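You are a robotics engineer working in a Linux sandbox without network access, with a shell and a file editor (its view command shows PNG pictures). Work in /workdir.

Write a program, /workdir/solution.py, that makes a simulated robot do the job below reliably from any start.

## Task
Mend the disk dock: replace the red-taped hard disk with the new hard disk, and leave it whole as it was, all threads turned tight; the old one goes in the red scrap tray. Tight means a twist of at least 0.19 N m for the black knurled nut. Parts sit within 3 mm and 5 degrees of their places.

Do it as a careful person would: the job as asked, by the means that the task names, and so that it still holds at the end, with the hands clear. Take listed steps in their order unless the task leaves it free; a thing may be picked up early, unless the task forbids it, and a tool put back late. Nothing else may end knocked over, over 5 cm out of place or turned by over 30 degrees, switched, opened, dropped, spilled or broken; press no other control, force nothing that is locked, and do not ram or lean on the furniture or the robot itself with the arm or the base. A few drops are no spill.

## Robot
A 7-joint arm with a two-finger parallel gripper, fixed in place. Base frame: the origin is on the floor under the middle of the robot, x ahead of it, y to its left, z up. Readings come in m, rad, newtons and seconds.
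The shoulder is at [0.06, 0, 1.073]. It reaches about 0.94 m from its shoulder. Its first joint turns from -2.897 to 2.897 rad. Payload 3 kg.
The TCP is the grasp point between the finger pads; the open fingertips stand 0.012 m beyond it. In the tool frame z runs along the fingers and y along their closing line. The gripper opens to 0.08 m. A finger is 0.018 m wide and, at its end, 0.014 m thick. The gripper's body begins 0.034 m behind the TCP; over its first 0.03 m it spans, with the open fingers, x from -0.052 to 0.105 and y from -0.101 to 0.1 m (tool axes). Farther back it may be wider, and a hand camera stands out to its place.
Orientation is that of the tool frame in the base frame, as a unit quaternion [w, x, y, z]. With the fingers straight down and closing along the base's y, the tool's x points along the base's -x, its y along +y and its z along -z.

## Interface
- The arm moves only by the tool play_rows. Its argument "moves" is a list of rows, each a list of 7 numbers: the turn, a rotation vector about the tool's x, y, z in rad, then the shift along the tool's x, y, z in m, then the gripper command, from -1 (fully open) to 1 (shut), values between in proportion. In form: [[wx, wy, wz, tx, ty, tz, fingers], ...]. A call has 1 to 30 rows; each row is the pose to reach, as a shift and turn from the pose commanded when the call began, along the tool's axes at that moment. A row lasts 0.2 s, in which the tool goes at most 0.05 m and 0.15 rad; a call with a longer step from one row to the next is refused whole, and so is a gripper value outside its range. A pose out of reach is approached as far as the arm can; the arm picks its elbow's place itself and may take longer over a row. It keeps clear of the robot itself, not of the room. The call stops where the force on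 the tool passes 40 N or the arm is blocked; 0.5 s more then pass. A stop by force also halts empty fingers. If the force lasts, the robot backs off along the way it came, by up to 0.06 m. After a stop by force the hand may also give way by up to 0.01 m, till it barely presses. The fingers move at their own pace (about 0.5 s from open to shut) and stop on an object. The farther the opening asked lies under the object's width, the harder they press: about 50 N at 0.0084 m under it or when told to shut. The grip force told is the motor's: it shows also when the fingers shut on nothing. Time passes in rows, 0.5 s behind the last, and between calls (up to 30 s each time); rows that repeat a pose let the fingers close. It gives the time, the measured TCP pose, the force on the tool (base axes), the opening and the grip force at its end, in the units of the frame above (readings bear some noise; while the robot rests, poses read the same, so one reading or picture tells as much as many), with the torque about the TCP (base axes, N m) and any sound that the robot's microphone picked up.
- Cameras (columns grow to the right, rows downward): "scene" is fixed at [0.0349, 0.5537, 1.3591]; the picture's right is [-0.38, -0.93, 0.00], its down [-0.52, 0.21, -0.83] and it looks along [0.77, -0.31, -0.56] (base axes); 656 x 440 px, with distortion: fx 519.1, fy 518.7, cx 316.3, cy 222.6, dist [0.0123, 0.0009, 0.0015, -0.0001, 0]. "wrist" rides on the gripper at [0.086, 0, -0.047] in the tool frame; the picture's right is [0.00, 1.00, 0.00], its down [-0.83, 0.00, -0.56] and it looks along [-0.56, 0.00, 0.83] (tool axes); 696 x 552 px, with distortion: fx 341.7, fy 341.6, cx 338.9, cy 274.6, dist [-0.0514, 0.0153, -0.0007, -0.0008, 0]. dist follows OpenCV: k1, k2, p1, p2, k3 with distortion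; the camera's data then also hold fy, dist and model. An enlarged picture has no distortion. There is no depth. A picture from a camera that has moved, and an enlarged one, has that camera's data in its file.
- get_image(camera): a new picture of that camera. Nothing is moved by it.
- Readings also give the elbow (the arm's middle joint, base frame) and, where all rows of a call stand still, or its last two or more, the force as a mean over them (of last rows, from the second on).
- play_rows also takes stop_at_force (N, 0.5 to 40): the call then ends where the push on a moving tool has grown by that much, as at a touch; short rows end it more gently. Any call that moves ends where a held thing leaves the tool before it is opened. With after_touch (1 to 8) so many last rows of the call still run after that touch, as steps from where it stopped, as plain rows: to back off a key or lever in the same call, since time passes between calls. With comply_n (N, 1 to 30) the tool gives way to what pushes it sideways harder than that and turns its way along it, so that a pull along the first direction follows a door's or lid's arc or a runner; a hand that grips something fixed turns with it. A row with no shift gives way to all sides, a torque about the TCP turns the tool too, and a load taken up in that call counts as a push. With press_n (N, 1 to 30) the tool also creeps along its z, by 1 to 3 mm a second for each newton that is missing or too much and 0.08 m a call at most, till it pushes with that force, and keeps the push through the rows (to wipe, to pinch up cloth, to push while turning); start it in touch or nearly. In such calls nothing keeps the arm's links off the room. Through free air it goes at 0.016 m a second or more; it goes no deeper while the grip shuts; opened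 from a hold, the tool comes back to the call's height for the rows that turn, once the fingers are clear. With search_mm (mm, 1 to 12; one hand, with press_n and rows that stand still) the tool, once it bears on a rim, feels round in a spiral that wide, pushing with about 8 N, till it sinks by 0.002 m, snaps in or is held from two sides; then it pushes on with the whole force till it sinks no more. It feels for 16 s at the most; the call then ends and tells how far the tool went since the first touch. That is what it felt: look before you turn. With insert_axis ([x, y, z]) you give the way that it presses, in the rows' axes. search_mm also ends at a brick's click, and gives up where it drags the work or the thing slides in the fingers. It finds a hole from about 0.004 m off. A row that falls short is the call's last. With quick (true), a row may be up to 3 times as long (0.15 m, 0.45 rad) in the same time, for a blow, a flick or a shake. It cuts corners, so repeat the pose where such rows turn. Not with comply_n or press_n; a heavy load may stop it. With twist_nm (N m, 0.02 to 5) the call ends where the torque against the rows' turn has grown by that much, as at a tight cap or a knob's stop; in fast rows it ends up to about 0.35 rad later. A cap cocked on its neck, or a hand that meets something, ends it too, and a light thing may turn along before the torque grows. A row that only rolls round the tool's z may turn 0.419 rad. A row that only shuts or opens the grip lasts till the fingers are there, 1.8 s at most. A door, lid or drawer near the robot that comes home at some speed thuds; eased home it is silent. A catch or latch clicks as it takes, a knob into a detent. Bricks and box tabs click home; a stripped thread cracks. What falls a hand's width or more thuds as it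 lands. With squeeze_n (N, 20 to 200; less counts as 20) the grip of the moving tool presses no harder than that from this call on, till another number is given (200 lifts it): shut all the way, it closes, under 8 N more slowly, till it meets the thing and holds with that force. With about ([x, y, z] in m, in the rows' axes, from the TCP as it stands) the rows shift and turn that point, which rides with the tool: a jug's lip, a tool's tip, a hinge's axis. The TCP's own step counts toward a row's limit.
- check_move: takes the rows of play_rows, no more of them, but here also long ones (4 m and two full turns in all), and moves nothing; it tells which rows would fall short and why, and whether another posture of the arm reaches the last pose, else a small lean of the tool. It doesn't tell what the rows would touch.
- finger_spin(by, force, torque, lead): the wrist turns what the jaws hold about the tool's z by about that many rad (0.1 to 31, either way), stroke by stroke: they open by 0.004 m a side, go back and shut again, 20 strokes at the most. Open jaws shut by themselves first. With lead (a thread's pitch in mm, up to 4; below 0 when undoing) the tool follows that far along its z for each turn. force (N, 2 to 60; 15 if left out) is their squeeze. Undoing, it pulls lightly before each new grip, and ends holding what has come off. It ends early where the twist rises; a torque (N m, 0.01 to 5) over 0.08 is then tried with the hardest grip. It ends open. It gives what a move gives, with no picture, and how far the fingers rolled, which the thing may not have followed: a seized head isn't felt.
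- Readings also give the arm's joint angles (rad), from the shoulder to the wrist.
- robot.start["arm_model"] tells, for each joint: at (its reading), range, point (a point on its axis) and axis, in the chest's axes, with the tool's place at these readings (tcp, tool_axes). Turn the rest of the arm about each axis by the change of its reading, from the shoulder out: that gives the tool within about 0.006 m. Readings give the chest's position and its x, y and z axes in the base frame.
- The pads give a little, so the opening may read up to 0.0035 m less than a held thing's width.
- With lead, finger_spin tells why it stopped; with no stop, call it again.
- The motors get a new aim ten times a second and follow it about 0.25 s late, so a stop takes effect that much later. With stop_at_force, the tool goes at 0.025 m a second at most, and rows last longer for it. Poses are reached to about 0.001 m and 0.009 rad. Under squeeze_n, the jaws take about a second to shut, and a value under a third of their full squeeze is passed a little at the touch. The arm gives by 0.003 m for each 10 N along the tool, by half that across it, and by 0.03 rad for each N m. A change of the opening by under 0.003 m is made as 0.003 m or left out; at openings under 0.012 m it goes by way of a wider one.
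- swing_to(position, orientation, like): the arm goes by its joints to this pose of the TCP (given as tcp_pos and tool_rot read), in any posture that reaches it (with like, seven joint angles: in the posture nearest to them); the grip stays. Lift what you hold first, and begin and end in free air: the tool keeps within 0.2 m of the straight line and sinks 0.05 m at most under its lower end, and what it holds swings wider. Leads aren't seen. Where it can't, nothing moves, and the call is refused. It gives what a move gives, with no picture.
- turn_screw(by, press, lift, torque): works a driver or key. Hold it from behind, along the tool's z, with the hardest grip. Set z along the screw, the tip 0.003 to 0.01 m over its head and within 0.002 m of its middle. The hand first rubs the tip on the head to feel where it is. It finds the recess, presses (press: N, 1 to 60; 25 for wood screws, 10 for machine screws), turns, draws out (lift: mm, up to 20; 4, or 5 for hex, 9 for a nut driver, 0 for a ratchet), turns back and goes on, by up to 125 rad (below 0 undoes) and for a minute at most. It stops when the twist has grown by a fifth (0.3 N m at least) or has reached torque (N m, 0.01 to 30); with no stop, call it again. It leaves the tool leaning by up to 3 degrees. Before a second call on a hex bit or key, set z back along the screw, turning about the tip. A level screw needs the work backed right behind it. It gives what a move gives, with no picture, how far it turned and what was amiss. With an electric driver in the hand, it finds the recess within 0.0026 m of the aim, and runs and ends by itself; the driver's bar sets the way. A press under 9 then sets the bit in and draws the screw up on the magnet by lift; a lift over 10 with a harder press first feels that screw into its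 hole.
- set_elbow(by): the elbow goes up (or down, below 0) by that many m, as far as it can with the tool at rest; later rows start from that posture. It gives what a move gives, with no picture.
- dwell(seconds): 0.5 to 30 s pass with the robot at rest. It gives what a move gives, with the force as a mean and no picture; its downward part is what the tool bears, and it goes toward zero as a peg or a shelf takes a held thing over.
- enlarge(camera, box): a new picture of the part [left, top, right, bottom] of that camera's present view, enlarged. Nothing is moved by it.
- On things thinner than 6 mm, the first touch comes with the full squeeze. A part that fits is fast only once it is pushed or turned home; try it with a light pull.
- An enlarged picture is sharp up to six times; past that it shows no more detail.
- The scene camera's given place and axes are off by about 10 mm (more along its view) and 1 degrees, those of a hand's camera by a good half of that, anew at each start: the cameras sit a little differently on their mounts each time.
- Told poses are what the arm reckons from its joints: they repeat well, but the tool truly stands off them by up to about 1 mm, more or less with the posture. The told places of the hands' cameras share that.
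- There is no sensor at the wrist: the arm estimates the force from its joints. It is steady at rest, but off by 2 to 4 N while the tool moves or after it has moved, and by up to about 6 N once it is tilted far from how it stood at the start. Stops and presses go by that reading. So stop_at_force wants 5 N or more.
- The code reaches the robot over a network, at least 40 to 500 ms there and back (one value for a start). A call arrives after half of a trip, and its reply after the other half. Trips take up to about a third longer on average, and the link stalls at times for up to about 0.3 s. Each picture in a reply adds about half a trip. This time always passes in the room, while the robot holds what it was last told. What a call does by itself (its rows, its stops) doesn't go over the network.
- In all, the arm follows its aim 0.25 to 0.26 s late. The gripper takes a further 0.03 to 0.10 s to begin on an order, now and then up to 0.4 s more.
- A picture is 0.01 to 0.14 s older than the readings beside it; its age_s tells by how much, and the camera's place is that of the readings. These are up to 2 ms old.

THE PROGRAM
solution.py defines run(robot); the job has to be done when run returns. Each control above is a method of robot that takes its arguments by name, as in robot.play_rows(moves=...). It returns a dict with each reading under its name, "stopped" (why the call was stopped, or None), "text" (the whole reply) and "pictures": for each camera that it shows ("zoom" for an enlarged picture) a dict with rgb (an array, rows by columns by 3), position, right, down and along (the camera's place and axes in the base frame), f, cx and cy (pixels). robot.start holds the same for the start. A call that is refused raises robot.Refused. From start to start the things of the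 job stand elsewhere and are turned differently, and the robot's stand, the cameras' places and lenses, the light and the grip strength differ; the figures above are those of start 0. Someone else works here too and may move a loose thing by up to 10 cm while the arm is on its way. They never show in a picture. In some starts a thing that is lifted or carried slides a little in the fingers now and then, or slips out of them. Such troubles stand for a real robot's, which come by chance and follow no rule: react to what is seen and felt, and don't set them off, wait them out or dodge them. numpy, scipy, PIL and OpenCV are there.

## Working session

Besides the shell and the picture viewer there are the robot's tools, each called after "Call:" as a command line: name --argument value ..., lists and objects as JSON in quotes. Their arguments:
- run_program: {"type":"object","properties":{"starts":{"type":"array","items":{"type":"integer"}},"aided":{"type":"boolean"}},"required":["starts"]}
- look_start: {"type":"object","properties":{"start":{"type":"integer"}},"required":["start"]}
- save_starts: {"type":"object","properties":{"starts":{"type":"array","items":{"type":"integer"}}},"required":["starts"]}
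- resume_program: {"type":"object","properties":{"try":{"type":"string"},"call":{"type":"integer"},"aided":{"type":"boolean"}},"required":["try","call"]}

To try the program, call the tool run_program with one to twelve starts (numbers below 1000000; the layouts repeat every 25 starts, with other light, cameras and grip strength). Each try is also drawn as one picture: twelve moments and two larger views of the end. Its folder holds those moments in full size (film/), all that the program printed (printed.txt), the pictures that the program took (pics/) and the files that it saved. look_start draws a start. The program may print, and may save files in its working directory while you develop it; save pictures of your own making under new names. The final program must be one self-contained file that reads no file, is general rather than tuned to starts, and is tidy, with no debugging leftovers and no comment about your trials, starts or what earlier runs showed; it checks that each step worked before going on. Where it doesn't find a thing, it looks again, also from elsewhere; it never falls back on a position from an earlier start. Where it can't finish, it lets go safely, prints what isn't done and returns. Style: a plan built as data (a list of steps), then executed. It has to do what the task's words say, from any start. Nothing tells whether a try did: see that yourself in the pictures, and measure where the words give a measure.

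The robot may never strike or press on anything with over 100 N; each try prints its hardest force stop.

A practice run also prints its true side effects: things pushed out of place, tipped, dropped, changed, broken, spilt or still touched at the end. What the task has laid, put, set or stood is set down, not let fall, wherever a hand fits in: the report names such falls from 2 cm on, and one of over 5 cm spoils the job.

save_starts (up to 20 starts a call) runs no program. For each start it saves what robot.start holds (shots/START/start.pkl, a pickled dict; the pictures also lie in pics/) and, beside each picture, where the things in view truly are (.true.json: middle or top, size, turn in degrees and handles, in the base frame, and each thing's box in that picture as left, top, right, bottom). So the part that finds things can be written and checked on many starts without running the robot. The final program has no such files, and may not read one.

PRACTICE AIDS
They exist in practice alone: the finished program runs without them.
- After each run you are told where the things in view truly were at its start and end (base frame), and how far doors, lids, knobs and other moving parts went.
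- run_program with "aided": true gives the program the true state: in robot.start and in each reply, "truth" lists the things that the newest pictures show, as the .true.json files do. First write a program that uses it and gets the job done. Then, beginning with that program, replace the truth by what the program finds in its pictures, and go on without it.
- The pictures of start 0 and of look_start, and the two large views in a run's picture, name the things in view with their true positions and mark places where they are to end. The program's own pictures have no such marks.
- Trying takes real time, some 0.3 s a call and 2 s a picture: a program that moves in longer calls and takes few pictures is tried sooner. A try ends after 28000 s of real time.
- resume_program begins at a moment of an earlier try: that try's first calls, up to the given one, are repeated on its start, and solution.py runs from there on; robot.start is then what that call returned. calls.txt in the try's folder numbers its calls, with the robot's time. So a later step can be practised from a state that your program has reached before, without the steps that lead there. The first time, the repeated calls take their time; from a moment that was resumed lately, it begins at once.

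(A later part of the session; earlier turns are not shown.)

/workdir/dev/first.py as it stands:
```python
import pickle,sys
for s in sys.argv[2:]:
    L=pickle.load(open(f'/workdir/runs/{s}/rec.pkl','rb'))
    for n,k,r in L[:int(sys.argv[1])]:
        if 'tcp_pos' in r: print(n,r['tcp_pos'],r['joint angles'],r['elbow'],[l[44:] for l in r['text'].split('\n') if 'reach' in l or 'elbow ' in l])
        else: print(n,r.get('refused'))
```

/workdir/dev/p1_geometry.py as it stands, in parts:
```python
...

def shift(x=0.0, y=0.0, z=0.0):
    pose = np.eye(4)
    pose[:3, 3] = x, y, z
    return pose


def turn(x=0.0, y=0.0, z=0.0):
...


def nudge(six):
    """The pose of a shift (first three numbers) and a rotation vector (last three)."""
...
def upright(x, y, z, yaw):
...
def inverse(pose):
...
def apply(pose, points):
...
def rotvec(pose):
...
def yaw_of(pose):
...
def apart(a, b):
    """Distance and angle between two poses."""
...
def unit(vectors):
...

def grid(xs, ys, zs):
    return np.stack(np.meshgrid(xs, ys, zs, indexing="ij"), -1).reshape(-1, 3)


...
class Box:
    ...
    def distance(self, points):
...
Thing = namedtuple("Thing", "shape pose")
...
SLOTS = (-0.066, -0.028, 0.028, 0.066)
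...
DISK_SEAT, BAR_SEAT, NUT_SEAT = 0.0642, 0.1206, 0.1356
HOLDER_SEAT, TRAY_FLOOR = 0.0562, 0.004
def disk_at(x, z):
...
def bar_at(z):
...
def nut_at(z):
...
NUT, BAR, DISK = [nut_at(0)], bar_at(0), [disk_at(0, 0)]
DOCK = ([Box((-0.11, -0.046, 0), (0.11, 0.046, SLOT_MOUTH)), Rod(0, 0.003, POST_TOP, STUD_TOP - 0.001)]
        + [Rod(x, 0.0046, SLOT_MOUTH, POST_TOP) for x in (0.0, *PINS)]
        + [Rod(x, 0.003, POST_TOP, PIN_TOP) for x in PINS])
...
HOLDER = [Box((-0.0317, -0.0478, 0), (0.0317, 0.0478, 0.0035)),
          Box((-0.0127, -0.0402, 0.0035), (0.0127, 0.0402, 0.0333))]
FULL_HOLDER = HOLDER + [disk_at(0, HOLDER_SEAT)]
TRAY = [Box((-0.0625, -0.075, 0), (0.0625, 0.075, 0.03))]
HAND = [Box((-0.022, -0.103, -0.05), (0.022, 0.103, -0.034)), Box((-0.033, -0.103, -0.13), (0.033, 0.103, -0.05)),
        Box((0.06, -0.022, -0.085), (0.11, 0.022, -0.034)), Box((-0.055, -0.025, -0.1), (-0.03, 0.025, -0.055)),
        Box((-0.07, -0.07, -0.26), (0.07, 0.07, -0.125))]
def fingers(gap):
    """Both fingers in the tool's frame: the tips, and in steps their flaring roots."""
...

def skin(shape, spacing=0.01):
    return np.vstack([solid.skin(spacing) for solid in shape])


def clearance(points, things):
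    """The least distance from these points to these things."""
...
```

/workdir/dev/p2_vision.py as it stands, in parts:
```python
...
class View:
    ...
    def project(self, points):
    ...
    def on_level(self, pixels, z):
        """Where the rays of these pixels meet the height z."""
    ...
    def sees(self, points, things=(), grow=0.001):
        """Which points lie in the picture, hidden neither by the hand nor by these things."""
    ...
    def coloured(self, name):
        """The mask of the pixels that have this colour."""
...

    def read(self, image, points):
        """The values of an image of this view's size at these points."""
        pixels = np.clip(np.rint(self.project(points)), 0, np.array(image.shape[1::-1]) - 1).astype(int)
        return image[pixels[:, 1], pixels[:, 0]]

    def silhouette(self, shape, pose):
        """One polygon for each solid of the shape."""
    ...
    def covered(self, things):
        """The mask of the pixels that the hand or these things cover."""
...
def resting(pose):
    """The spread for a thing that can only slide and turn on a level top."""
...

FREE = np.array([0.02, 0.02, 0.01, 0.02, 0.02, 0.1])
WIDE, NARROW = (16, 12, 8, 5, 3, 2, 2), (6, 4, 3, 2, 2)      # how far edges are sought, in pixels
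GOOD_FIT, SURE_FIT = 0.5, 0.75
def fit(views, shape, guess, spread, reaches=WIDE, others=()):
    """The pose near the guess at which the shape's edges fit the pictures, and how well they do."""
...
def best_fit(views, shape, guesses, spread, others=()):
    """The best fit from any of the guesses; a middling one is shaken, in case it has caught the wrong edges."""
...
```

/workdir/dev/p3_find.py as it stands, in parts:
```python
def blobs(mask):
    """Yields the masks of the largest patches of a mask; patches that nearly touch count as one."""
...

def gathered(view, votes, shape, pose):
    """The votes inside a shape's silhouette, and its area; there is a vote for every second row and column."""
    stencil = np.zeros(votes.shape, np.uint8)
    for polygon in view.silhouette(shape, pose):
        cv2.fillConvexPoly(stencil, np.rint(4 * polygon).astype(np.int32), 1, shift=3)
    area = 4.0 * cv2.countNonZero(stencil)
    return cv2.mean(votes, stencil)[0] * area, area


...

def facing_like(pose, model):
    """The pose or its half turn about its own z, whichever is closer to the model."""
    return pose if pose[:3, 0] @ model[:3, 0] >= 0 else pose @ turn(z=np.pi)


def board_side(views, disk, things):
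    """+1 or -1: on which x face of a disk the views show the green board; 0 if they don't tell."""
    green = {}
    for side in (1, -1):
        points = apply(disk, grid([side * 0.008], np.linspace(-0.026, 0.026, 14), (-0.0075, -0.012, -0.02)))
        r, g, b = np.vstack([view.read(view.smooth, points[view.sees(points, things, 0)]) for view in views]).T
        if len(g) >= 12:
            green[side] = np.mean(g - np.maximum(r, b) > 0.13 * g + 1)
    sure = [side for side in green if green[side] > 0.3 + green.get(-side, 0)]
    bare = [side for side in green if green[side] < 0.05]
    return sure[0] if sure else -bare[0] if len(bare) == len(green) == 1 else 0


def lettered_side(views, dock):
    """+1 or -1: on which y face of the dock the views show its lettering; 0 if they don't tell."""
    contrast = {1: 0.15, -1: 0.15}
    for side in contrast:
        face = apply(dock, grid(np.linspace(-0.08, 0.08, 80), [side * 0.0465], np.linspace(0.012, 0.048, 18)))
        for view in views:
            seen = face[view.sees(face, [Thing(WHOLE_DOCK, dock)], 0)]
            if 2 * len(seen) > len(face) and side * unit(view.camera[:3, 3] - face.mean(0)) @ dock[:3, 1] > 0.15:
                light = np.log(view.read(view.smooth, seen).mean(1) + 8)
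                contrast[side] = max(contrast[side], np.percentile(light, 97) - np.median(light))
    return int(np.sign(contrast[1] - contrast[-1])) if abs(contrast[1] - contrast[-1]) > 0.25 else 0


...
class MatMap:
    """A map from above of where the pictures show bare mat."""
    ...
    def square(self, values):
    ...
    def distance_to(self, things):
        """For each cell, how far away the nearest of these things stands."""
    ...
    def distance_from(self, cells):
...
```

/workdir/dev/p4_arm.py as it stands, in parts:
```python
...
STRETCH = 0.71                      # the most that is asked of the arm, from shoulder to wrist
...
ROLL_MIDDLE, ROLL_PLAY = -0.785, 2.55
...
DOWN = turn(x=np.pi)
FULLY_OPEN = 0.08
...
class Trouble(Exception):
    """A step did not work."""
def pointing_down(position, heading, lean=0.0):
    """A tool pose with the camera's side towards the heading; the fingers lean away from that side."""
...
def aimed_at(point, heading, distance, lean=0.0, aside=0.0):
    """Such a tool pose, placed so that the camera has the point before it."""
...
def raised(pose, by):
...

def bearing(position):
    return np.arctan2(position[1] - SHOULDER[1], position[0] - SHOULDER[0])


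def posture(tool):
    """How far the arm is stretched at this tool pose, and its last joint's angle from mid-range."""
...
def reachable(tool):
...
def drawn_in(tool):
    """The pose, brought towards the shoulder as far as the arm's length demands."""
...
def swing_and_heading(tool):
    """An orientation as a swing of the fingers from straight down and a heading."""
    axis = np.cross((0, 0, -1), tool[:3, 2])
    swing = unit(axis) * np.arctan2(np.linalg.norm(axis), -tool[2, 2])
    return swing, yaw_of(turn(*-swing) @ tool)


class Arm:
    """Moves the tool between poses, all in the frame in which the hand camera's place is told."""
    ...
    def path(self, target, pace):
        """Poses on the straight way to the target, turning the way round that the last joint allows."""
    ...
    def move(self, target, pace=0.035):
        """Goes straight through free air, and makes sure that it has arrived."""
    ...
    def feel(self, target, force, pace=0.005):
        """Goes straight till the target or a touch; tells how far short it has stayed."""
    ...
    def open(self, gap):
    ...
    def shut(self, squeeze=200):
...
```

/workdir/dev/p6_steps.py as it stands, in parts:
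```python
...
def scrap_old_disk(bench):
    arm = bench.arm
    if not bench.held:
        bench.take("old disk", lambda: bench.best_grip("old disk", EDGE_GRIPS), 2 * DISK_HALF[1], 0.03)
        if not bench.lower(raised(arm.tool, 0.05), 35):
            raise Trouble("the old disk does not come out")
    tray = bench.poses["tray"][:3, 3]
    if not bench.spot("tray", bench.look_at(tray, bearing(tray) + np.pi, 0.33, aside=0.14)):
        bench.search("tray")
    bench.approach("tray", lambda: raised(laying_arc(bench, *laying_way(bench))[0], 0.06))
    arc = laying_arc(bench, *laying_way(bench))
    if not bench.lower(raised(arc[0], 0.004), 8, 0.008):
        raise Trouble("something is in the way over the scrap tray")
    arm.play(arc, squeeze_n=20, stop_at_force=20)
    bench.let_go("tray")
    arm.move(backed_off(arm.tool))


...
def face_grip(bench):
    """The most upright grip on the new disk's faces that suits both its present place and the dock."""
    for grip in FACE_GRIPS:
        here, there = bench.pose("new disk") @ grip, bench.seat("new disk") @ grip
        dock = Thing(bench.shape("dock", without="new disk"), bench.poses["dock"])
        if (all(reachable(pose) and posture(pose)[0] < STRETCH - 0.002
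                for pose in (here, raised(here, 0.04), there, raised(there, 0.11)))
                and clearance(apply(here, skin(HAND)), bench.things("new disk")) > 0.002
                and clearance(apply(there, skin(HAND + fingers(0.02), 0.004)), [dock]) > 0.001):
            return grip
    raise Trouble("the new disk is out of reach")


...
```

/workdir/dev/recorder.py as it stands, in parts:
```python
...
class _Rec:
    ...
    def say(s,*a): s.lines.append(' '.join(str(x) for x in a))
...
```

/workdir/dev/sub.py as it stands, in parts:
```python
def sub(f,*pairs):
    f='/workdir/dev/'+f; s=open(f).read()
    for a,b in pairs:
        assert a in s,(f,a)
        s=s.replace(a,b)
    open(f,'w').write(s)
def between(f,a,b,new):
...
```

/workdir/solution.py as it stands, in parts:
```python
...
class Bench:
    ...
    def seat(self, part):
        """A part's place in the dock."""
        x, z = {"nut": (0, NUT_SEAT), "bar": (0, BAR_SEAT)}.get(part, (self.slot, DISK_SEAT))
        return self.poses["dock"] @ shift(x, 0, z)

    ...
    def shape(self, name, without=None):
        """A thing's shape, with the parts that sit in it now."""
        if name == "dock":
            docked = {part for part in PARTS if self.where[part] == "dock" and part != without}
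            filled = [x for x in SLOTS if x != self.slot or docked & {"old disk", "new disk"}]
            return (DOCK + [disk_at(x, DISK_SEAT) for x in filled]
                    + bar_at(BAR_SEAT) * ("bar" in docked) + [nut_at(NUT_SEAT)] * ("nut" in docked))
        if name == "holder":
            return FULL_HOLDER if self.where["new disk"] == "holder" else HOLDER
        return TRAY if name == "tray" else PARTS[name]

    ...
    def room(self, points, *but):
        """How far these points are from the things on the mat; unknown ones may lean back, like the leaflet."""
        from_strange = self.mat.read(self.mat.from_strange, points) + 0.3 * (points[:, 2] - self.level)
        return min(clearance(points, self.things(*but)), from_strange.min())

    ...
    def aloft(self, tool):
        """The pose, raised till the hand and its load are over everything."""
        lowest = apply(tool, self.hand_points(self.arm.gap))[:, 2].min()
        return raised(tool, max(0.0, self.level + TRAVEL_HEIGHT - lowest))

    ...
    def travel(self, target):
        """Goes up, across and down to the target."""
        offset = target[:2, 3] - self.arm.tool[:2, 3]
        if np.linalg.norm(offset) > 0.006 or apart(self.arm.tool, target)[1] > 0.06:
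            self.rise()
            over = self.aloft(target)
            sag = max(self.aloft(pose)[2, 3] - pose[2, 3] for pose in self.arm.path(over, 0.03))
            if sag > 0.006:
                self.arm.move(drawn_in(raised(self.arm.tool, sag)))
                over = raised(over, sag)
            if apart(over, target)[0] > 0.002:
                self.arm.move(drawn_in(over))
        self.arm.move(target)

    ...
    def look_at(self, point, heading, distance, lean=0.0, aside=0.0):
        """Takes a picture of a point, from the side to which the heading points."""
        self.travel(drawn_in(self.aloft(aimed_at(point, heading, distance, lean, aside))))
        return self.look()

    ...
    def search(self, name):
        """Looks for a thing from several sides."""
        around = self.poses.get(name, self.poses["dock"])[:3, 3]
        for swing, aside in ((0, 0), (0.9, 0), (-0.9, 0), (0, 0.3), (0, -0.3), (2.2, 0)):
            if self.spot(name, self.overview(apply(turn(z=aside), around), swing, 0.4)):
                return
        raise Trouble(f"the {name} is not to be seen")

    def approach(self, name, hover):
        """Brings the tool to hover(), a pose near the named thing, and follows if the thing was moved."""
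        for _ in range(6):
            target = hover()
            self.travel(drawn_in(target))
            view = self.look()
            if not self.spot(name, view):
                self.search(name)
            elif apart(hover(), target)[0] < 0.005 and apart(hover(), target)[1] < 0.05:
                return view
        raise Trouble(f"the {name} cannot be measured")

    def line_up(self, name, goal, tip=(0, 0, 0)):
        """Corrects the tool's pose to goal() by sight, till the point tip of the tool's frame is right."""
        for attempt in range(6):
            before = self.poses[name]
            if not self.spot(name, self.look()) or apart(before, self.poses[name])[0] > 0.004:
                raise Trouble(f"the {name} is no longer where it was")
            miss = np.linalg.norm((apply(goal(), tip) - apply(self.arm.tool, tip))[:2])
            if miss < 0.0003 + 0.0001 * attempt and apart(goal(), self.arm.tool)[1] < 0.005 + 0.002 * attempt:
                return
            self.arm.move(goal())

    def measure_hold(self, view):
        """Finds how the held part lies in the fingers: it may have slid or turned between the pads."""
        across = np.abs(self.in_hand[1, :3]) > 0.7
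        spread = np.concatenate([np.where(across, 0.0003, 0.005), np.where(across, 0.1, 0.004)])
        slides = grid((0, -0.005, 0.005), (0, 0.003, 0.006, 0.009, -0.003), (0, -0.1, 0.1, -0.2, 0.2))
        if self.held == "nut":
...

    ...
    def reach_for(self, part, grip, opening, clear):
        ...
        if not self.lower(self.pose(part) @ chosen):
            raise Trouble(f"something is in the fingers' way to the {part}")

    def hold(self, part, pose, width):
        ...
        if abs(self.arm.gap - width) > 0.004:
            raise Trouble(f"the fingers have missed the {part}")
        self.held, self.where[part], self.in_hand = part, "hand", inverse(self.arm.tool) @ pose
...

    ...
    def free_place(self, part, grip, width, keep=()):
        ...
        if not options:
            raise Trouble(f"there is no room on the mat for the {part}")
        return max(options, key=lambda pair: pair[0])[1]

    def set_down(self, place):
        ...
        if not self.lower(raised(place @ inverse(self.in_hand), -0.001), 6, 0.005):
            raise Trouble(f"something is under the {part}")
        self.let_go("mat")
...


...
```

```bash
cd /workdir && python3 dev/first.py 13 019_start8 019_start37 | cut -c1-200
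```

```text
start [-0.17, 0.3735, 1.1459] [1.049, -0.642, 0.871, 2.246, 0.487, 1.37, 1.703] [-0.0682, -0.0959, 1.3579] []
swing_to it found no way there; nothing moved
check_move None
play_rows [-0.3273, 0.2313, 1.1532] [1.161, -0.937, 1.033, 2.155, 0.766, 1.593, 0.927] [-0.0968, -0.182, 1.294] []
play_rows [-0.3603, 0.0373, 1.2218] [1.543, -1.051, 0.892, 2.056, 0.766, 1.817, 0.852] [-0.0111, -0.2459, 1.2751] []
play_rows [-0.061, 0.0106, 1.2237] [1.906, -1.539, 0.258, 2.536, 0.312, 2.128, 0.599] [0.1428, -0.3031, 1.1631] []
play_rows [-0.0373, 0.0709, 1.2229] [1.637, -1.48, 0.223, 2.553, 0.25, 2.054, 0.846] [0.0621, -0.3082, 1.182] []
play_rows [0.0192, 0.1127, 1.2229] [1.353, -1.426, 0.157, 2.569, 0.169, 1.991, 1.121] [-0.0178, -0.291, 1.1989] []
play_rows [0.1021, 0.1105, 1.2229] [1.028, -1.395, 0.051, 2.58, 0.056, 1.955, 1.424] [-0.0971, -0.2521, 1.2099] []
play_rows [0.2113, 0.3906, 1.1738] [0.956, -0.457, 0.204, 2.26, 0.094, 1.33, 1.491] [0.0082, -0.0449, 1.3921] []
swing_to [0.1699, 0.5859, 1.0917] [1.419, 0.26, -0.038, 1.637, 0.009, 1.445, -0.007] [0.0871, 0.159, 1.357] []
play_rows [0.1686, 0.5852, 1.0916] [1.419, 0.258, -0.037, 1.641, 0.009, 1.443, -0.002] [0.087, 0.1582, 1.3581] []
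get_image None
start [-0.2084, 0.3536, 1.0492] [0.995, -0.684, 1.105, 2.398, 0.656, 1.182, 1.705] [-0.0952, -0.1031, 1.3409] []
swing_to it found no way there; nothing moved
check_move None
play_rows [-0.3269, 0.2328, 1.1534] [1.337, -0.74, 0.983, 2.182, 0.599, 1.45, 1.063] [-0.049, -0.1591, 1.337] []
play_rows [-0.36, 0.0384, 1.2239] [1.7, -0.888, 0.873, 2.072, 0.644, 1.705, 0.969] [0.025, -0.218, 1.3139] []
play_rows [-0.0607, 0.0124, 1.2231] [2.053, -1.501, 0.243, 2.546, 0.278, 2.08, 0.73] [0.1859, -0.283, 1.175] []
play_rows [-0.0379, 0.0733, 1.2226] [1.785, -1.443, 0.192, 2.564, 0.215, 2.014, 0.97] [0.1091, -0.2988, 1.194] []
play_rows [0.02, 0.1135, 1.2231] [1.503, -1.408, 0.12, 2.574, 0.122, 1.967, 1.241] [0.0299, -0.2971, 1.2052] []
play_rows [0.1014, 0.1125, 1.2234] [1.169, -1.384, 0.012, 2.58, 0.016, 1.946, 1.55] [-0.0562, -0.271, 1.2131] []
play_rows [0.2109, 0.3927, 1.173] [1.157, -0.44, 0.038, 2.257, 0.019, 1.325, 1.559] [0.0331, -0.0531, 1.3937] []
swing_to [0.1872, 0.6301, 1.0918] [1.382, 0.424, -0.012, 1.396, 0.003, 1.522, 0.003] [0.1001, 0.201, 1.327] []
play_rows [0.1882, 0.6308, 1.092] [1.381, 0.428, -0.014, 1.391, 0.003, 1.524, 0.003] [0.1001, 0.202, 1.3261] []
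get_image None
```

```bash
cd /workdir; mkdir -p dev/bak1 && cp dev/p[0-9]_*.py dev/recorder.py dev/bak1/ && python3 - <<'E'
import sys; sys.path.insert(0,'/workdir/dev')
from sub import *
sub('p1_geometry.py',('''def grid(xs''','''def aligning(one, other):
    """The least turn that brings one unit vector onto another."""
    axis = np.cross(one, other)
    angle = np.arctan2(np.linalg.norm(axis), np.dot(one, other))
    return turn(*angle * unit(axis if angle < 3.14 else linalg.null_space([one])[:, 0]))


def grid(xs'''),
('''def shift(x=0.0''','''UP = np.array([0.0, 0.0, 1.0])


def shift(x=0.0'''),
('---\n\n\nUP','---\n\nUP'),
('''def skin(shape''','''def top_face(shape, up):
    """The outward direction of the face that ends on top when a part is let go with this direction up."""
    axis = np.argmax(np.abs(up) / shape[0].half)
    return np.sign(up[axis]) * np.eye(3)[axis]


def settled(shape, pose, level):
    """The pose in which a part comes to rest when it is let go just over this level."""
    top = top_face(shape, pose[2, :3])
    rest = aligning(pose[:3, :3] @ top, UP) @ pose
    rest[:3, 3] = *pose[:2, 3], level + np.abs(top) @ shape[0].half
    return rest


def skin(shape'''))
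sub('p2_vision.py',('''FREE = np.array([0.02, 0.02, 0.01, 0.02, 0.02, 0.1])
''','''NEARLY_LEVEL = np.array([0.02, 0.02, 0.01, 0.02, 0.02, 0.1])
ANYHOW = np.array([0.02, 0.02, 0.02, 0.3, 0.3, 0.3])
'''),
('''    def read(self, image''','''    def floor(self, z):
        """For each pixel, where its ray meets the height z."""
        return self.on_level(np.argwhere(np.ones(self.rgb.shape[:2]))[:, ::-1], z)

    def changed(self, earlier, z):
        """The mask of the pixels that differ from an earlier view from the same place, over a top at height z."""
        source = earlier.project(self.floor(z)).reshape(*self.rgb.shape[:2], 2).astype(np.float32)
        before = cv2.remap(earlier.smooth, source, None, cv2.INTER_LINEAR, borderMode=cv2.BORDER_REPLICATE)
        before *= np.median((self.smooth + 1) / (before + 1), axis=(0, 1))
        near = np.ones((3, 3))
        excess = np.maximum(self.smooth - cv2.dilate(before, near), cv2.erode(before, near) - self.smooth)
        return (excess > 3 + 0.05 * (before + self.smooth)).any(2)

    def read(self, image'''))
between('p3_find.py','def gathered','def facing_like','''class Ballot:
    """A view's pixels as votes for or against a thing being there; unknown pixels have no say."""

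    def __init__(self, view, mask, unknown):
        self.view, self.mask = view, mask
        self.votes = np.where(mask, 1, np.where(unknown, 0, -1))[::2, ::2].astype(np.float32)

    def count(self, shape, pose):
        """The votes inside a shape's silhouette, and its area."""
        stencil = np.zeros(self.votes.shape, np.uint8)
        for polygon in self.view.silhouette(shape, pose):
            cv2.fillConvexPoly(stencil, np.rint(4 * polygon).astype(np.int32), 1, shift=3)
        area = 4.0 * cv2.countNonZero(stencil)
        return np.array([cv2.mean(self.votes, stencil)[0] * area, area])


def tally(ballots, shape, pose):
    return np.mean([ballot.count(shape, pose) for ballot in ballots], axis=0)


def climb(ballots, shape, pose, steps):
    """Shifts and turns a shape as long as it gathers more votes; with a single view it stays on its level."""
    half = shape[0].half
    levers = np.concatenate([np.ones(3), np.maximum(np.sqrt(half @ half - half ** 2), 0.02)])
    ways = np.diag(1 / levers)[(ANYHOW if len(ballots) > 1 else resting(pose)) > 0.001]
    most = tally(ballots, shape, pose)[0]
    for step in steps:
        for _ in range(12):
            before = most
            for way in np.vstack([ways, -ways]):
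                votes = tally(ballots, shape, pose @ nudge(step * way))[0]
                if votes > most:
                    most, pose = votes, pose @ nudge(step * way)
            if most == before:
                break
    return pose


def candidates(ballots, shape, rests):
    """Poses at which the shape would explain a patch of the ballots' masks, the best first.

    rests are poses that the shape may have when it is at x = y = 0.
    """
    def best(poses, count):
        return sorted(poses, key=lambda pose: -tally(ballots, shape, pose)[0])[:count]

    found = []
    for ballot in ballots:
        for blob in blobs(ballot.mask):
            pixel, size = np.argwhere(blob).mean(0)[::-1], blob.sum()
            poses = [shift(*ballot.view.on_level([pixel], apply(rest, shape[0].middle)[2])[0, :2]) @ rest
                     for rest in rests]
            poses = [pose for pose in poses if size / 2.5 < ballot.count(shape, pose)[1] < size / 0.15]
            for pose in best([climb(ballots, shape, pose, (0.016, 0.008)) for pose in best(poses, 6)], 2):
                pose = climb(ballots, shape, pose, (0.004, 0.002, 0.004, 0.001))
                votes, area = tally(ballots, shape, pose)
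                found.append((votes / max(area, size), pose))
    return [pose for score, pose in sorted(found, key=lambda pair: -pair[0]) if score > 0.15]


def turned_rests(z, lying=np.eye(4)):
    return [upright(0, 0, z, yaw) @ lying for yaw in np.linspace(0, np.pi, 6, endpoint=False)]


def all_rests(z):
    return [rest for top in np.eye(3)[::-1] for rest in turned_rests(z, aligning(top, UP))]


''')
between('p3_find.py','def board_side','def lettered_side','''def colours_at(views, points, things):
    """The red, green and blue values that the views show at these points."""
    return np.vstack([view.read(view.smooth, points[view.sees(points, things, 0)]) for view in views]).T


def disk_likeness(views, disk, things):
    """How well the views agree with a disk lying this way round: by its green board and its label's blue name."""
    def seen(x, zs):
        return colours_at(views, apply(disk, grid([x], np.linspace(-0.024, 0.024, 17), zs)), things)

    r, g, b = seen(0.008, (-0.0075, -0.012, -0.02))
    board = np.mean(g - np.maximum(r, b) > 0.13 * g + 1) - 0.2 if len(g) >= 12 else 0.0
    ends = [seen(-0.008, end * np.array([0.032, 0.034, 0.036])) for end in (1, -1)]
    blues = [np.mean((b - r) / (r + g + b + 1)) for r, g, b in ends if len(b) >= 12]
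    return board + (blues[0] - blues[1] if len(blues) == 2 else 0.0)


''')
sub('p4_arm.py',('''    axis = np.cross((0, 0, -1), tool[:3, 2])
    swing = unit(axis) * np.arctan2(np.linalg.norm(axis), -tool[2, 2])
''','''    swing = rotvec(aligning(-UP, tool[:3, 2]))
'''),
('''def bearing(''','''def withdrawn(tool, by):
    """The tool's pose, moved up as steeply as a thing between the open fingers allows."""
    return shift(*by * unit(UP - tool[2, 1] * tool[:3, 1])) @ tool


def bearing('''))
E
cat > dev/p5_job.py <<'E'
# ---------------------------------------------------------------------------------------------
# The bench: what stands where, and how the hand gets to it
# ---------------------------------------------------------------------------------------------

BENCH_GUESS = 0.74                  # only to begin the search; the calibration measures the height
TRAVEL_HEIGHT = 0.165               # over the bench, clear of the dock and the new disk
LEAFLET_HEIGHT, LEAFLET_LEAN = 0.3, 0.3
PARTS = {"nut": NUT, "bar": BAR, "old disk": DISK, "new disk": DISK}
FLIPS = [np.eye(4), turn(z=np.pi), turn(x=np.pi), turn(y=np.pi)]


class Bench:
    """Keeps track of the things. A part is in the dock, holder, hand or tray, or aside, astray or lost."""

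    def __init__(self, robot):
        self.robot, self.arm = robot, Arm(robot)
        self.level = BENCH_GUESS
        self.poses = {}                                 # of the things that stand by themselves
        self.where = {"nut": "dock", "bar": "dock", "old disk": "dock", "new disk": "holder"}
        self.last_seen = {}                             # the poses of lost parts
        self.slot = self.mat = None
        self.lookouts, self.earlier_views, self.earlier_poses = [], [], {}
        self.held = self.in_hand = None                 # the part in the hand, its pose in the tool's frame
        self.disk_home = self.nut_tight = False

    # What is known

    def seat(self, part):
        """A part's place in the dock."""
        x, z = {"nut": (0, NUT_SEAT), "bar": (0, BAR_SEAT)}.get(part, (self.slot, DISK_SEAT))
        return self.poses["dock"] @ shift(x, 0, z)

    def pose(self, part):
        where = self.where[part]
        if where == "dock":
            return self.seat(part)
        if where == "holder":
            return raised(self.poses["holder"], HOLDER_SEAT)
        if where == "hand":
            return self.arm.tool @ self.in_hand
        return self.last_seen[part] if where == "lost" else self.poses[part]

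    def shape(self, name, without=None):
        """A thing's shape, with the parts that sit in it now."""
        if name == "dock":
            docked = {part for part in PARTS if self.where[part] == "dock" and part != without}
            filled = [x for x in SLOTS if x != self.slot or docked & {"old disk", "new disk"}]
            return (DOCK + [disk_at(x, DISK_SEAT) for x in filled]
                    + bar_at(BAR_SEAT) * ("bar" in docked) + [nut_at(NUT_SEAT)] * ("nut" in docked))
        if name == "holder":
            return FULL_HOLDER if self.where["new disk"] == "holder" else HOLDER
        return TRAY if name == "tray" else PARTS[name]

    def things(self, *but):
        """All that is in the way of the hand or of the camera's sight."""
        return [Thing(TRAY_WALLS if name == "tray" else self.shape(name), pose)
                for name, pose in self.poses.items() if name not in but]

    def lose(self, part):
        self.last_seen[part], self.where[part] = self.pose(part), "lost"
        self.poses.pop(part, None)
        if part == self.held:
            self.held = self.arm.held_width = None

    def hand_points(self, gap, loaded=True):
        points = skin(HAND + fingers(gap))
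        return np.vstack([points, apply(self.in_hand, skin(PARTS[self.held]))]) if self.held and loaded else points

    def room(self, points, *but):
        """How far these points are from the things on the mat; unknown ones may lean back, like the leaflet."""
        from_strange = self.mat.read(self.mat.from_strange, points) + LEAFLET_LEAN * (points[:, 2] - self.level)
        return min(clearance(points, self.things(*but)), from_strange.min())

    # Getting about

    def aloft(self, tool):
        """The pose, raised till the hand and its load are over everything."""
        points = apply(tool, self.hand_points(self.arm.gap))
        inside = -self.mat.read(self.mat.from_strange, points) if self.mat else 0.0
        heights = self.level + np.clip(inside / LEAFLET_LEAN, TRAVEL_HEIGHT, LEAFLET_HEIGHT)
        return raised(tool, max(0.0, np.max(heights - points[:, 2])))

    def rise(self):
        top = drawn_in(self.aloft(self.arm.tool))
        if top[2, 3] > self.arm.tool[2, 3] + 0.002:
            self.arm.move(top)

    def travel(self, target):
        """Goes up, across and down to the target."""
        offset = target[:2, 3] - self.arm.tool[:2, 3]
        if np.linalg.norm(offset) > 0.006 or apart(self.arm.tool, target)[1] > 0.06:
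            self.rise()
            over = self.aloft(target)
            sag = max(self.aloft(pose)[2, 3] - pose[2, 3] for pose in self.arm.path(over, 0.03))
            if sag > 0.006:
                self.arm.move(drawn_in(raised(self.arm.tool, sag)))
                over = raised(over, sag)
            if apart(over, target)[0] > 0.002:
                self.arm.move(drawn_in(over))
        self.arm.move(target)

    def look(self):
        view = self.arm.look()
        if self.held:
            self.measure_hold(view)
            view.in_front.append(Thing(PARTS[self.held], self.pose(self.held)))
        return view

    def look_from(self, tool):
        self.travel(drawn_in(self.aloft(tool)))
        return self.look()

    def look_at(self, point, heading, distance, lean=0.0, aside=0.0):
        """Takes a picture of a point, from the side to which the heading points."""
        return self.look_from(aimed_at(point, heading, distance, lean, aside))

    def lookout(self, point, swing=0.0, distance=0.42):
        """A tool pose from which the camera overlooks the bench round a point."""
        return drawn_in(aimed_at(np.array([*point[:2], self.level]), bearing(point) + np.pi + swing, distance, -0.2))

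    def look_round(self, point):
        """Yields views of the bench round a point, from one side after another."""
        for swing, aside in ((0, 0), (0.9, 0), (-0.9, 0), (0, 0.3), (0, -0.3), (2.2, 0)):
            yield self.look_from(self.lookout(apply(turn(z=aside), point), swing, 0.4))

    # Finding things

    def guesses(self, name, view):
        """Rough poses of the dock, the holder or the tray, from the patches of its colour."""
        unknown, shape = view.covered(self.things(name)), self.shape(name)
        if name == "tray":
            mask = ndimage.binary_fill_holes(view.coloured("red"))
        elif name == "holder":
            mask, shape = view.coloured("pink"), HOLDER
            unknown |= ~view.coloured("mat")
        elif self.where["bar"] == "dock":
            mask, shape = view.coloured("blue"), bar_at(BAR_SEAT)
        else:
            unknown |= self.off_mat(view)
            mask = ~view.coloured("mat") & ~unknown
        return candidates([Ballot(view, mask, unknown)], shape, turned_rests(self.level))[:6]

    def off_mat(self, view):
        return ~self.mat.read(self.mat.whole, view.floor(self.level)).reshape(view.rgb.shape[:2])

    def refit(self, name, views, guess, reaches=WIDE):
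        return fit(views, self.shape(name), guess, resting(guess), reaches, self.things(name))

    def spot(self, name, views):
        """Looks for a thing in these views, first where it was; tells whether it is there."""
        known = self.poses.get(name)
        fits = [] if known is None else [self.refit(name, views, known, NARROW)]
        if not fits or fits[0][1] < SURE_FIT:
            guesses = [known] if name in PARTS else [guess for view in views for guess in self.guesses(name, view)]
            fits += [self.refit(name, views, guess) for guess in guesses]
        pose, quality = max(fits, key=lambda pair: pair[1], default=(None, 0.0))
        if quality >= GOOD_FIT:
            self.poses[name] = pose if known is None else facing_like(pose, known)
        return quality >= GOOD_FIT

    def search(self, name):
        """Looks from several sides for a thing that is not where it was."""
        if name in PARTS:
            self.lose(name)
            raise Trouble(f"the {name} is no longer where it was")
        around = self.poses.get(name, self.poses["dock"])[:3, 3]
        if not any(self.spot(name, [view]) for view in self.look_round(around)):
            raise Trouble(f"the {name} is not to be seen")

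    def traces(self, part, view, earlier=None):
        """The ballot of where a view may show a lost part."""
        unknown, bare = view.covered(self.things()), view.coloured("mat")
        if earlier is None:
            unknown |= self.off_mat(view)
            mask = ~bare & ~unknown
        else:
            changed = view.changed(earlier, self.level)
            former = view.covered([Thing(PARTS[part], self.earlier_poses[part])]) | earlier.covered([])
            mask, unknown = changed & ~bare & ~former, unknown | changed | former
        return Ballot(view, view.coloured("blue") & (mask | unknown) if part == "bar" else mask, unknown)

    def leads(self, part, views):
        """Yields poses at which a lost part may lie: from what has changed on the bench, then from new views."""
        shape = PARTS[part]
        ballots = [self.traces(part, view, earlier) for view, earlier in zip(views, self.earlier_views)]
        rests = [rest for height in np.arange(0.01, 0.14, 0.025) for rest in all_rests(self.level + height)]
        guesses = candidates(ballots, shape[:1], rests)[:8]
        fits = [fit(views, shape, guess, ANYHOW, NARROW, self.things())
                for guess in guesses + [self.last_seen[part], self.earlier_poses[part], self.seat(part)]]
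        yield from (pose for pose, quality in sorted(fits, key=lambda pair: -pair[1]) if quality >= GOOD_FIT)
        yield from guesses
        rests = [settled(shape, rest, self.level) for rest in all_rests(0.0)]
        for view in self.look_round(self.last_seen[part][:3, 3]):
            yield from candidates([self.traces(part, view)], shape[:1], rests)[:2]

    def locate(self, part, views):
        """Finds a lost part, however it lies, and measures it from nearby."""
        visits = {}
        for lead in self.leads(part, views):
            point = next((point for point in visits if np.linalg.norm(point - lead[:3, 3]) < 0.05), tuple(lead[:3, 3]))
            if point not in visits:
                visits[point] = [self.look_at(np.array(point), bearing(point) + np.pi + swing, 0.22)
                                 for swing in (-1.0, 0.6, 2.2)]
            guesses = [lead] + [shift(*lead[:3, 3]) @ rest for rest in all_rests(0.0)[5:12] if part == "nut"]
            pose, quality = best_fit(visits[point], PARTS[part], guesses, ANYHOW, self.things())
            if quality >= GOOD_FIT:
                self.found(part, pose, visits[point])
                return
        raise Trouble(f"the {part} is not to be seen")

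    def found(self, part, pose, views):
        """Notes where a lost part lies, and which way round."""
        def likeness(flipped):
            if part == "new disk":
                return disk_likeness(views, flipped, self.things() + [Thing(DISK, pose)])
            return flipped[2, 2] - 0.1 * apart(flipped, self.last_seen[part])[1]

        pose = max((pose @ flip for flip in FLIPS), key=likeness)
        if part == "nut":
            pose = pose @ turn(z=np.arctan2(pose[2, 1], pose[2, 0]))
        rest = settled(PARTS[part], pose, self.level)
        if apart(rest, pose)[1] * np.linalg.norm(PARTS[part][0].half) < 0.002:
            pose = rest if apart(rest, pose)[0] < 0.002 else raised(rest, pose[2, 3] - rest[2, 3])
        from_seat = apply(inverse(self.seat(part)), pose[:3, 3])
        if part == "nut" and np.all(np.abs(from_seat) < (0.003, 0.003, 0.012)):
            self.where[part] = "dock"
        else:
            self.where[part], self.poses[part] = "astray", pose

    def survey(self):
        """Looks over the bench, brings the places of all things up to date, and maps the free room."""
        dock = self.poses["dock"][:3, 3]
        self.lookouts = self.lookouts or [self.lookout(apply(turn(z=aside), dock), swing)
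                                          for swing, aside in ((2.3, 0.0), (0.7, -0.11), (-0.9, 0.11))]
        self.rise()
        if not self.held:
            self.arm.open(FULLY_OPEN)
        views = [self.look_from(lookout) for lookout in self.lookouts]
        for name in dict.fromkeys(["dock", "tray", "holder", *self.poses]):
            if not self.spot(name, views):
                self.lose(name) if name in PARTS else self.search(name)
        for part in PARTS:
            if self.where[part] == "lost":
                self.locate(part, views)
        self.mat = MatMap(views, self.things(), self.poses["dock"][:3, 3])
        if not self.held:
            self.earlier_views, self.earlier_poses = views, {part: self.pose(part) for part in PARTS}

    def approach(self, name, hover):
        """Brings the tool to hover(), a pose near the named thing, and follows if the thing was moved."""
        for _ in range(6):
            target = hover()
            self.travel(drawn_in(target))
            if not self.spot(name, [self.look()]):
                self.search(name)
            elif apart(hover(), target)[0] < 0.005 and apart(hover(), target)[1] < 0.05:
                return
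        raise Trouble(f"the {name} cannot be measured")

    def line_up(self, name, goal, tip=(0, 0, 0)):
        """Corrects the tool's pose to goal() by sight, till the point tip of the tool's frame is right."""
        for attempt in range(6):
            before = self.poses[name]
            if not self.spot(name, [self.look()]) or apart(before, self.poses[name])[0] > 0.004:
                raise Trouble(f"the {name} is no longer where it was")
            miss = np.linalg.norm((apply(goal(), tip) - apply(self.arm.tool, tip))[:2])
            if miss < 0.0003 + 0.0001 * attempt and apart(goal(), self.arm.tool)[1] < 0.005 + 0.002 * attempt:
                return
            self.arm.move(goal())

    def measure_hold(self, view):
        """Finds how the held part lies in the fingers: it may have slid or turned between the pads."""
        across = np.abs(self.in_hand[1, :3]) > 0.7
        spread = np.concatenate([np.where(across, 0.0003, 0.005), np.where(across, 0.1, 0.004)])
        slides = grid((0, -0.005, 0.005), (0, 0.003, 0.006, 0.009, -0.003), (0, -0.1, 0.1, -0.2, 0.2))
        if self.held == "nut" and self.in_hand[2, 2] < -0.99:       # the pads' grooves keep it straight
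            spread, slides = np.array([0.0003, 0.0003, 0.005, 0.004, 0.004, 1e-6]), slides[:25:5]
        slides = [(0, 0, 0)] + sorted(slides, key=lambda slide: np.abs(slide) @ (1, 1, 0.04))
        best, best_quality = None, 0.0
        for index, (x, z, tip) in enumerate(slides):
            guess = self.arm.tool @ shift(x, 0, z) @ turn(y=tip) @ self.in_hand
            pose, quality = fit([view], PARTS[self.held], guess, spread, WIDE if index else NARROW, self.things())
            if quality > best_quality + 0.05:
                best, best_quality = pose, quality
            if best_quality > 0.7 - 0.01 * index:
                break
        if best_quality >= 0.3:
            self.in_hand = inverse(self.arm.tool) @ best

    def is_seated(self, part):
        """Looks from two sides whether a part sits right in its place in the dock; if not, it counts as lost."""
        if self.where[part] != "dock":
            return False
        seat = self.seat(part)
        front = min((yaw_of(seat) + quarter for quarter in (-np.pi / 2, np.pi / 2)),
                    key=lambda heading: abs(posture(pointing_down(seat[:3, 3], heading))[1]))
        views = [self.look_at(seat[:3, 3], front + swing, 0.2, 0.3) for swing in (0.5, -0.5)]
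        if not self.spot("dock", views):
            self.search("dock")
        others = self.things("dock") + [Thing(self.shape("dock", without=part), self.poses["dock"])]
        pose, quality = fit(views, PARTS[part], self.seat(part), NEARLY_LEVEL / 4, NARROW, others)
        if quality < GOOD_FIT or apart(pose, self.seat(part))[0] > 0.002:
            self.lose(part)
        return self.where[part] == "dock"


E
cat > dev/p6_hand.py <<'E'
# ---------------------------------------------------------------------------------------------
# Taking and leaving parts. A grip is a pose of the tool in the part's frame.
# ---------------------------------------------------------------------------------------------

NUT_GRIP = shift(z=0.005) @ DOWN
NUT_GRIPS = [turn(z=yaw) @ NUT_GRIP for yaw in np.arange(12) * np.pi / 6]
BAR_GRIPS = [turn(z=yaw) @ shift(z=0.008) @ DOWN for yaw in (0, np.pi)]
EDGE_GRIPS = [turn(z=yaw) @ shift(z=0.043) @ DOWN for yaw in (0, np.pi)]
# The fingers take the faces off the middle, where they pass the stud; they lean to reach farther.
FACE_GRIPS = [turn(z=yaw) @ shift(way * min(0.022 + 0.012 * lean, 0.028), 0, 0.04) @ DOWN @ turn(y=-way * lean)
              for lean in np.arange(0, 0.95, 0.05) for way in (1, -1) for yaw in (-np.pi / 2, np.pi / 2)]


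def width_in(part, grip):
    return 2 * PARTS[part][0].half[np.abs(grip[:3, 1]).argmax()]


def opening_for(part, grip):
    return min(width_in(part, grip) + 0.016, FULLY_OPEN)


def grip_room(bench, part, grip):
    """The room that the open hand has on its way down to this grip on a loose part; 0 if there is no way."""
    tool = bench.pose(part) @ grip
    if tool[2, 2] > -0.55 or not reachable(tool) or not reachable(raised(tool, 0.04)):
        return 0.0
    if part not in bench.poses:
        return 1.0
    points = bench.hand_points(opening_for(part, grip), loaded=False)
    if apply(tool, points)[:, 2].min() < bench.level + 0.001:
        return 0.0
    return bench.room(np.vstack([apply(withdrawn(tool, height), points) for height in (0, 0.025, 0.05)]))


def best_grip(bench, part, grips):
    """Of these grips, the one with room for the hand that turns the wrist least, or None."""
    merits = [(min(room, 0.006) - 0.001 * abs(posture(bench.pose(part) @ grip)[1]), grip)
              for grip in grips for room in [grip_room(bench, part, grip)] if room > 0.001]
    return max(merits, key=lambda pair: pair[0], default=(0, None))[1]


def lower(bench, target, force=8, slack=0.002):
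    """Goes on to a target gently; tells whether it got there. A first touch may be the arm's own drag."""
    return bench.arm.feel(target, force) < slack or bench.arm.feel(target, force) < slack


def reach_for(bench, part, grip, clear=0.03):
    """Brings the open fingers round a part, after lining them up at the height clear over it."""
    def hover():
        return withdrawn(bench.pose(part) @ grip, clear)

    host = part if part in bench.poses else bench.where[part]
    bench.rise()
    bench.arm.open(opening_for(part, grip))
    bench.approach(host, lambda: bench.aloft(hover()))
    if grip_room(bench, part, grip) <= 0:
        raise Trouble(f"the hand has no room at the {part}")
    bench.travel(hover())
    bench.line_up(host, hover)
    if not lower(bench, bench.pose(part) @ grip):
        raise Trouble(f"something is in the fingers' way to the {part}")


def hold(bench, part, pose):
    """Shuts the fingers on a part that has this pose."""
    arm = bench.arm
    arm.shut()
    in_hand = inverse(arm.tool) @ pose
    if part == "nut":
        in_hand = in_hand @ turn(z=np.arctan2(in_hand[1, 0], -in_hand[1, 1]))
    if abs(arm.gap - width_in(part, inverse(in_hand))) > 0.004:
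        raise Trouble(f"the fingers have missed the {part}")
    in_hand[1, 3] = 0.0
    bench.held, bench.where[part], bench.in_hand, arm.held_width = part, "hand", in_hand, arm.gap
    bench.poses.pop(part, None)


def take(bench, part, grip):
    reach_for(bench, part, grip)
    hold(bench, part, bench.pose(part))


def lift(bench, height, force):
    """Draws the held part straight up out of whatever it sits in, unless the hand is over everything already."""
    tool = bench.arm.tool
    if apart(bench.aloft(tool), tool)[0] > 0.002 and not lower(bench, raised(tool, height), force, 0.003):
        raise Trouble(f"the {bench.held} does not come free")


def let_go(bench, where, pose=None, widen=0.012):
    """Opens the fingers; a part that is left standing by itself is expected at this pose."""
    part, bench.held = bench.held, None
    bench.where[part] = where
    if pose is not None:
        bench.poses[part] = pose
    bench.arm.open(min(bench.arm.gap + widen, FULLY_OPEN))


def free_place(bench, part, grip, up=UP, keep=()):
    """The pose on bare mat, with the part's direction up on top, that has most room for it and for the hand."""
    mat, half, lying = bench.mat, PARTS[part][0].half, aligning(up, UP)
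    tall = [Thing(bench.shape(name), bench.poses[name]) for name in ("dock", "holder")]
    from_tall = np.minimum(mat.distance_to(tall), mat.from_strange)
    from_any = np.minimum(from_tall, mat.distance_to(bench.things() + list(keep)))
    from_edge = np.minimum(from_any, mat.distance_from(~mat.bare))
    hand = apply(lying @ grip, skin(HAND + fingers(opening_for(part, grip)), 0.03))
    heights = hand[:, 2] + np.abs(up) @ half
    needs = [(from_edge, apply(lying, skin(PARTS[part][:1], 0.03))), (from_tall, hand[heights < 0.135]),
             (from_any, hand[heights < max(0.04, heights.min() + 0.01)])]
    needs = [(room, np.unique(np.round(points * (1, 1, 0), 3), axis=0)) for room, points in needs]
    places = mat.square(np.arange(len(mat.points)))[::2, ::2][from_edge[::2, ::2] > half.min()]
    places = mat.points[places] + (0, 0, np.abs(up) @ half)
    dock = bench.poses["dock"][:3, 3]
    places = places[mat.read(mat.from_strange, (places + dock) / 2) > 0.03]
    handy = (0.1 * np.minimum(mat.read(mat.distance_from(~mat.whole), places), 0.12)
             - 0.04 * np.linalg.norm(places - dock, axis=1))
    options = []
    for yaw in np.linspace(0, 2 * np.pi, 36, endpoint=False):
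        rooms = [mat.read(room, places[:, None] + apply(turn(z=yaw), points)).min(1) for room, points in needs]
        least = np.minimum.reduce(rooms)
        merit = np.minimum(least, 0.03) + 0.15 * np.minimum(rooms[0], 0.06) + handy
        for index in sorted(np.flatnonzero(least > 0.006), key=lambda index: -merit[index]):
            pose = upright(*places[index], yaw) @ lying
            stretch, roll = posture(pose @ grip)
            if stretch < STRETCH - 0.015 and abs(roll) < ROLL_PLAY - 0.4:
                options.append((merit[index] - 0.002 * abs(roll - 0.4), pose))
                break
    if not options:
        raise Trouble(f"there is no room on the mat for the {part}")
    return max(options, key=lambda pair: pair[0])[1]


def set_down(bench, place, where="aside", floor=0.0):
    """Sets the held part down at this pose, by touch."""
    part = bench.held
    bench.travel(drawn_in(bench.aloft(place @ inverse(bench.in_hand))))
    if not lower(bench, raised(place @ inverse(bench.in_hand), 0.03), slack=0.004):
        raise Trouble(f"something is under the {part}")
    bench.look()
    bench.arm.move(raised(place @ inverse(bench.in_hand), 0.012))
    if not lower(bench, raised(place @ inverse(bench.in_hand), -0.001), 6, 0.005):
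        raise Trouble(f"something is under the {part}")
    let_go(bench, where, settled(PARTS[part], bench.pose(part), bench.level + floor))
    bench.arm.move(withdrawn(bench.arm.tool, 0.04))


def any_grips(part):
    """Yields grips on a part from all sides."""
    half = PARTS[part][0].half
    if part == "nut":
        closings, offsets = [turn(z=yaw) for yaw in np.arange(12) * np.pi / 6], (0,)
    else:
        closings = [aligning((0, 1, 0), way * axis) for axis in np.eye(3)[half < 0.037] for way in (1, -1)]
        offsets = (0, 0.035, -0.035)
    for closing in closings:
        for angle, offset, depth in grid(np.arange(48) * np.pi / 24, offsets, (0.008, 0.004, 0.0, -0.002)):
            grip = closing @ turn(y=angle)
            surface = np.min(half / np.maximum(np.abs(grip[:3, 2]), 1e-6))
            grip[:3, 3] = offset * np.eye(3)[half.argmax()] - (surface - depth) * grip[:3, 2]
            if np.all(np.abs(apply(grip, (0, 0, 0.003))) < half):
                yield grip


def way_up(part, grip):
    """The direction of a part that is best turned up to set it down from this grip, and how far from right that is."""
    half = PARTS[part][0].half
    hand = apply(grip, skin(HAND + fingers(opening_for(part, grip)), 1.0))
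    leans = [(grip @ turn(roll, lean))[:3, 2] for roll, lean, _ in grid((0, -0.25, 0.25), np.arange(-9, 10) / 10, [0])]
    options = [(np.inf, UP)]
    for up in [*np.eye(3), *-np.eye(3), *-np.array(leans)]:
        top, height = top_face(PARTS[part], up), np.abs(up) @ half
        if (hand @ up).min() > 0.001 - height and height - np.abs(top) @ half < 0.0065:
            wrong = {"old disk": 0, "bar": 1 - abs(top[2])}.get(part, 1 - top[2])
            options.append((2 * wrong + np.linalg.norm(up - top), up))
    return min(options, key=lambda pair: pair[0])[::-1]


def take_anyhow(bench, part):
    """Takes a part that lies awkwardly by the grip from which it can best be set right; tells its way up."""
    options = []
    for grip in any_grips(part):
        room = grip_room(bench, part, grip)
        if room > 0.0015:
            pad = apply(grip, grid((-0.006, 0, 0.006), [0], (-0.004, 0.0, 0.004, 0.008, 0.011)))
            bite = np.mean(PARTS[part][0].distance(pad) < 0)
            upright_hand = -(bench.pose(part) @ grip)[2, 2]
            options.append((20 * min(room, 0.005) + 0.6 * bite + 0.3 * upright_hand - way_up(part, grip)[1]
                            - 3 * np.linalg.norm(grip[:3, 3]), grip))
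    if not options:
        raise Trouble(f"the {part} lies where the hand cannot take it")
    take(bench, part, max(options, key=lambda pair: pair[0])[1])
    lift(bench, 0.03, 15)
    bench.rise()
    bench.look()
    return way_up(part, inverse(bench.in_hand))[0]


def put_aside(bench):
    """Sets the held part down on the mat, as nearly right way up as its grip allows."""
    grip = inverse(bench.in_hand)
    set_down(bench, free_place(bench, bench.held, grip, way_up(bench.held, grip)[0]))


def fetch(bench, part, grips):
    """Takes a part by the best of these grips; if it lies so that none will do, it is set right first."""
    for _ in range(4):
        if bench.held and bench.gripped_right:
            return
        if bench.held:
            put_aside(bench)
            bench.lose(part)
            bench.survey()
        grip = best_grip(bench, part, grips())
        bench.gripped_right = grip is not None
        take(bench, part, grip) if bench.gripped_right else take_anyhow(bench, part)
    if not bench.gripped_right:
        raise Trouble(f"the {part} cannot be set right")


E
git -C /workdir status >/dev/null 2>&1; mv dev/p6_steps.py dev/p7_steps.py; ls dev
```

```text
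bak1
build.sh
first.py
lg
lib0.py
m.jpg
m_scene_a.jpg
m_scene_b.jpg
m_wrist_a.jpg
m_wrist_b.jpg
mont.py
p1_geometry.py
p2_vision.py
p3_find.py
p4_arm.py
p5_job.py
p6_hand.py
p7_steps.py
recorder.py
sub.py
tools.py
```

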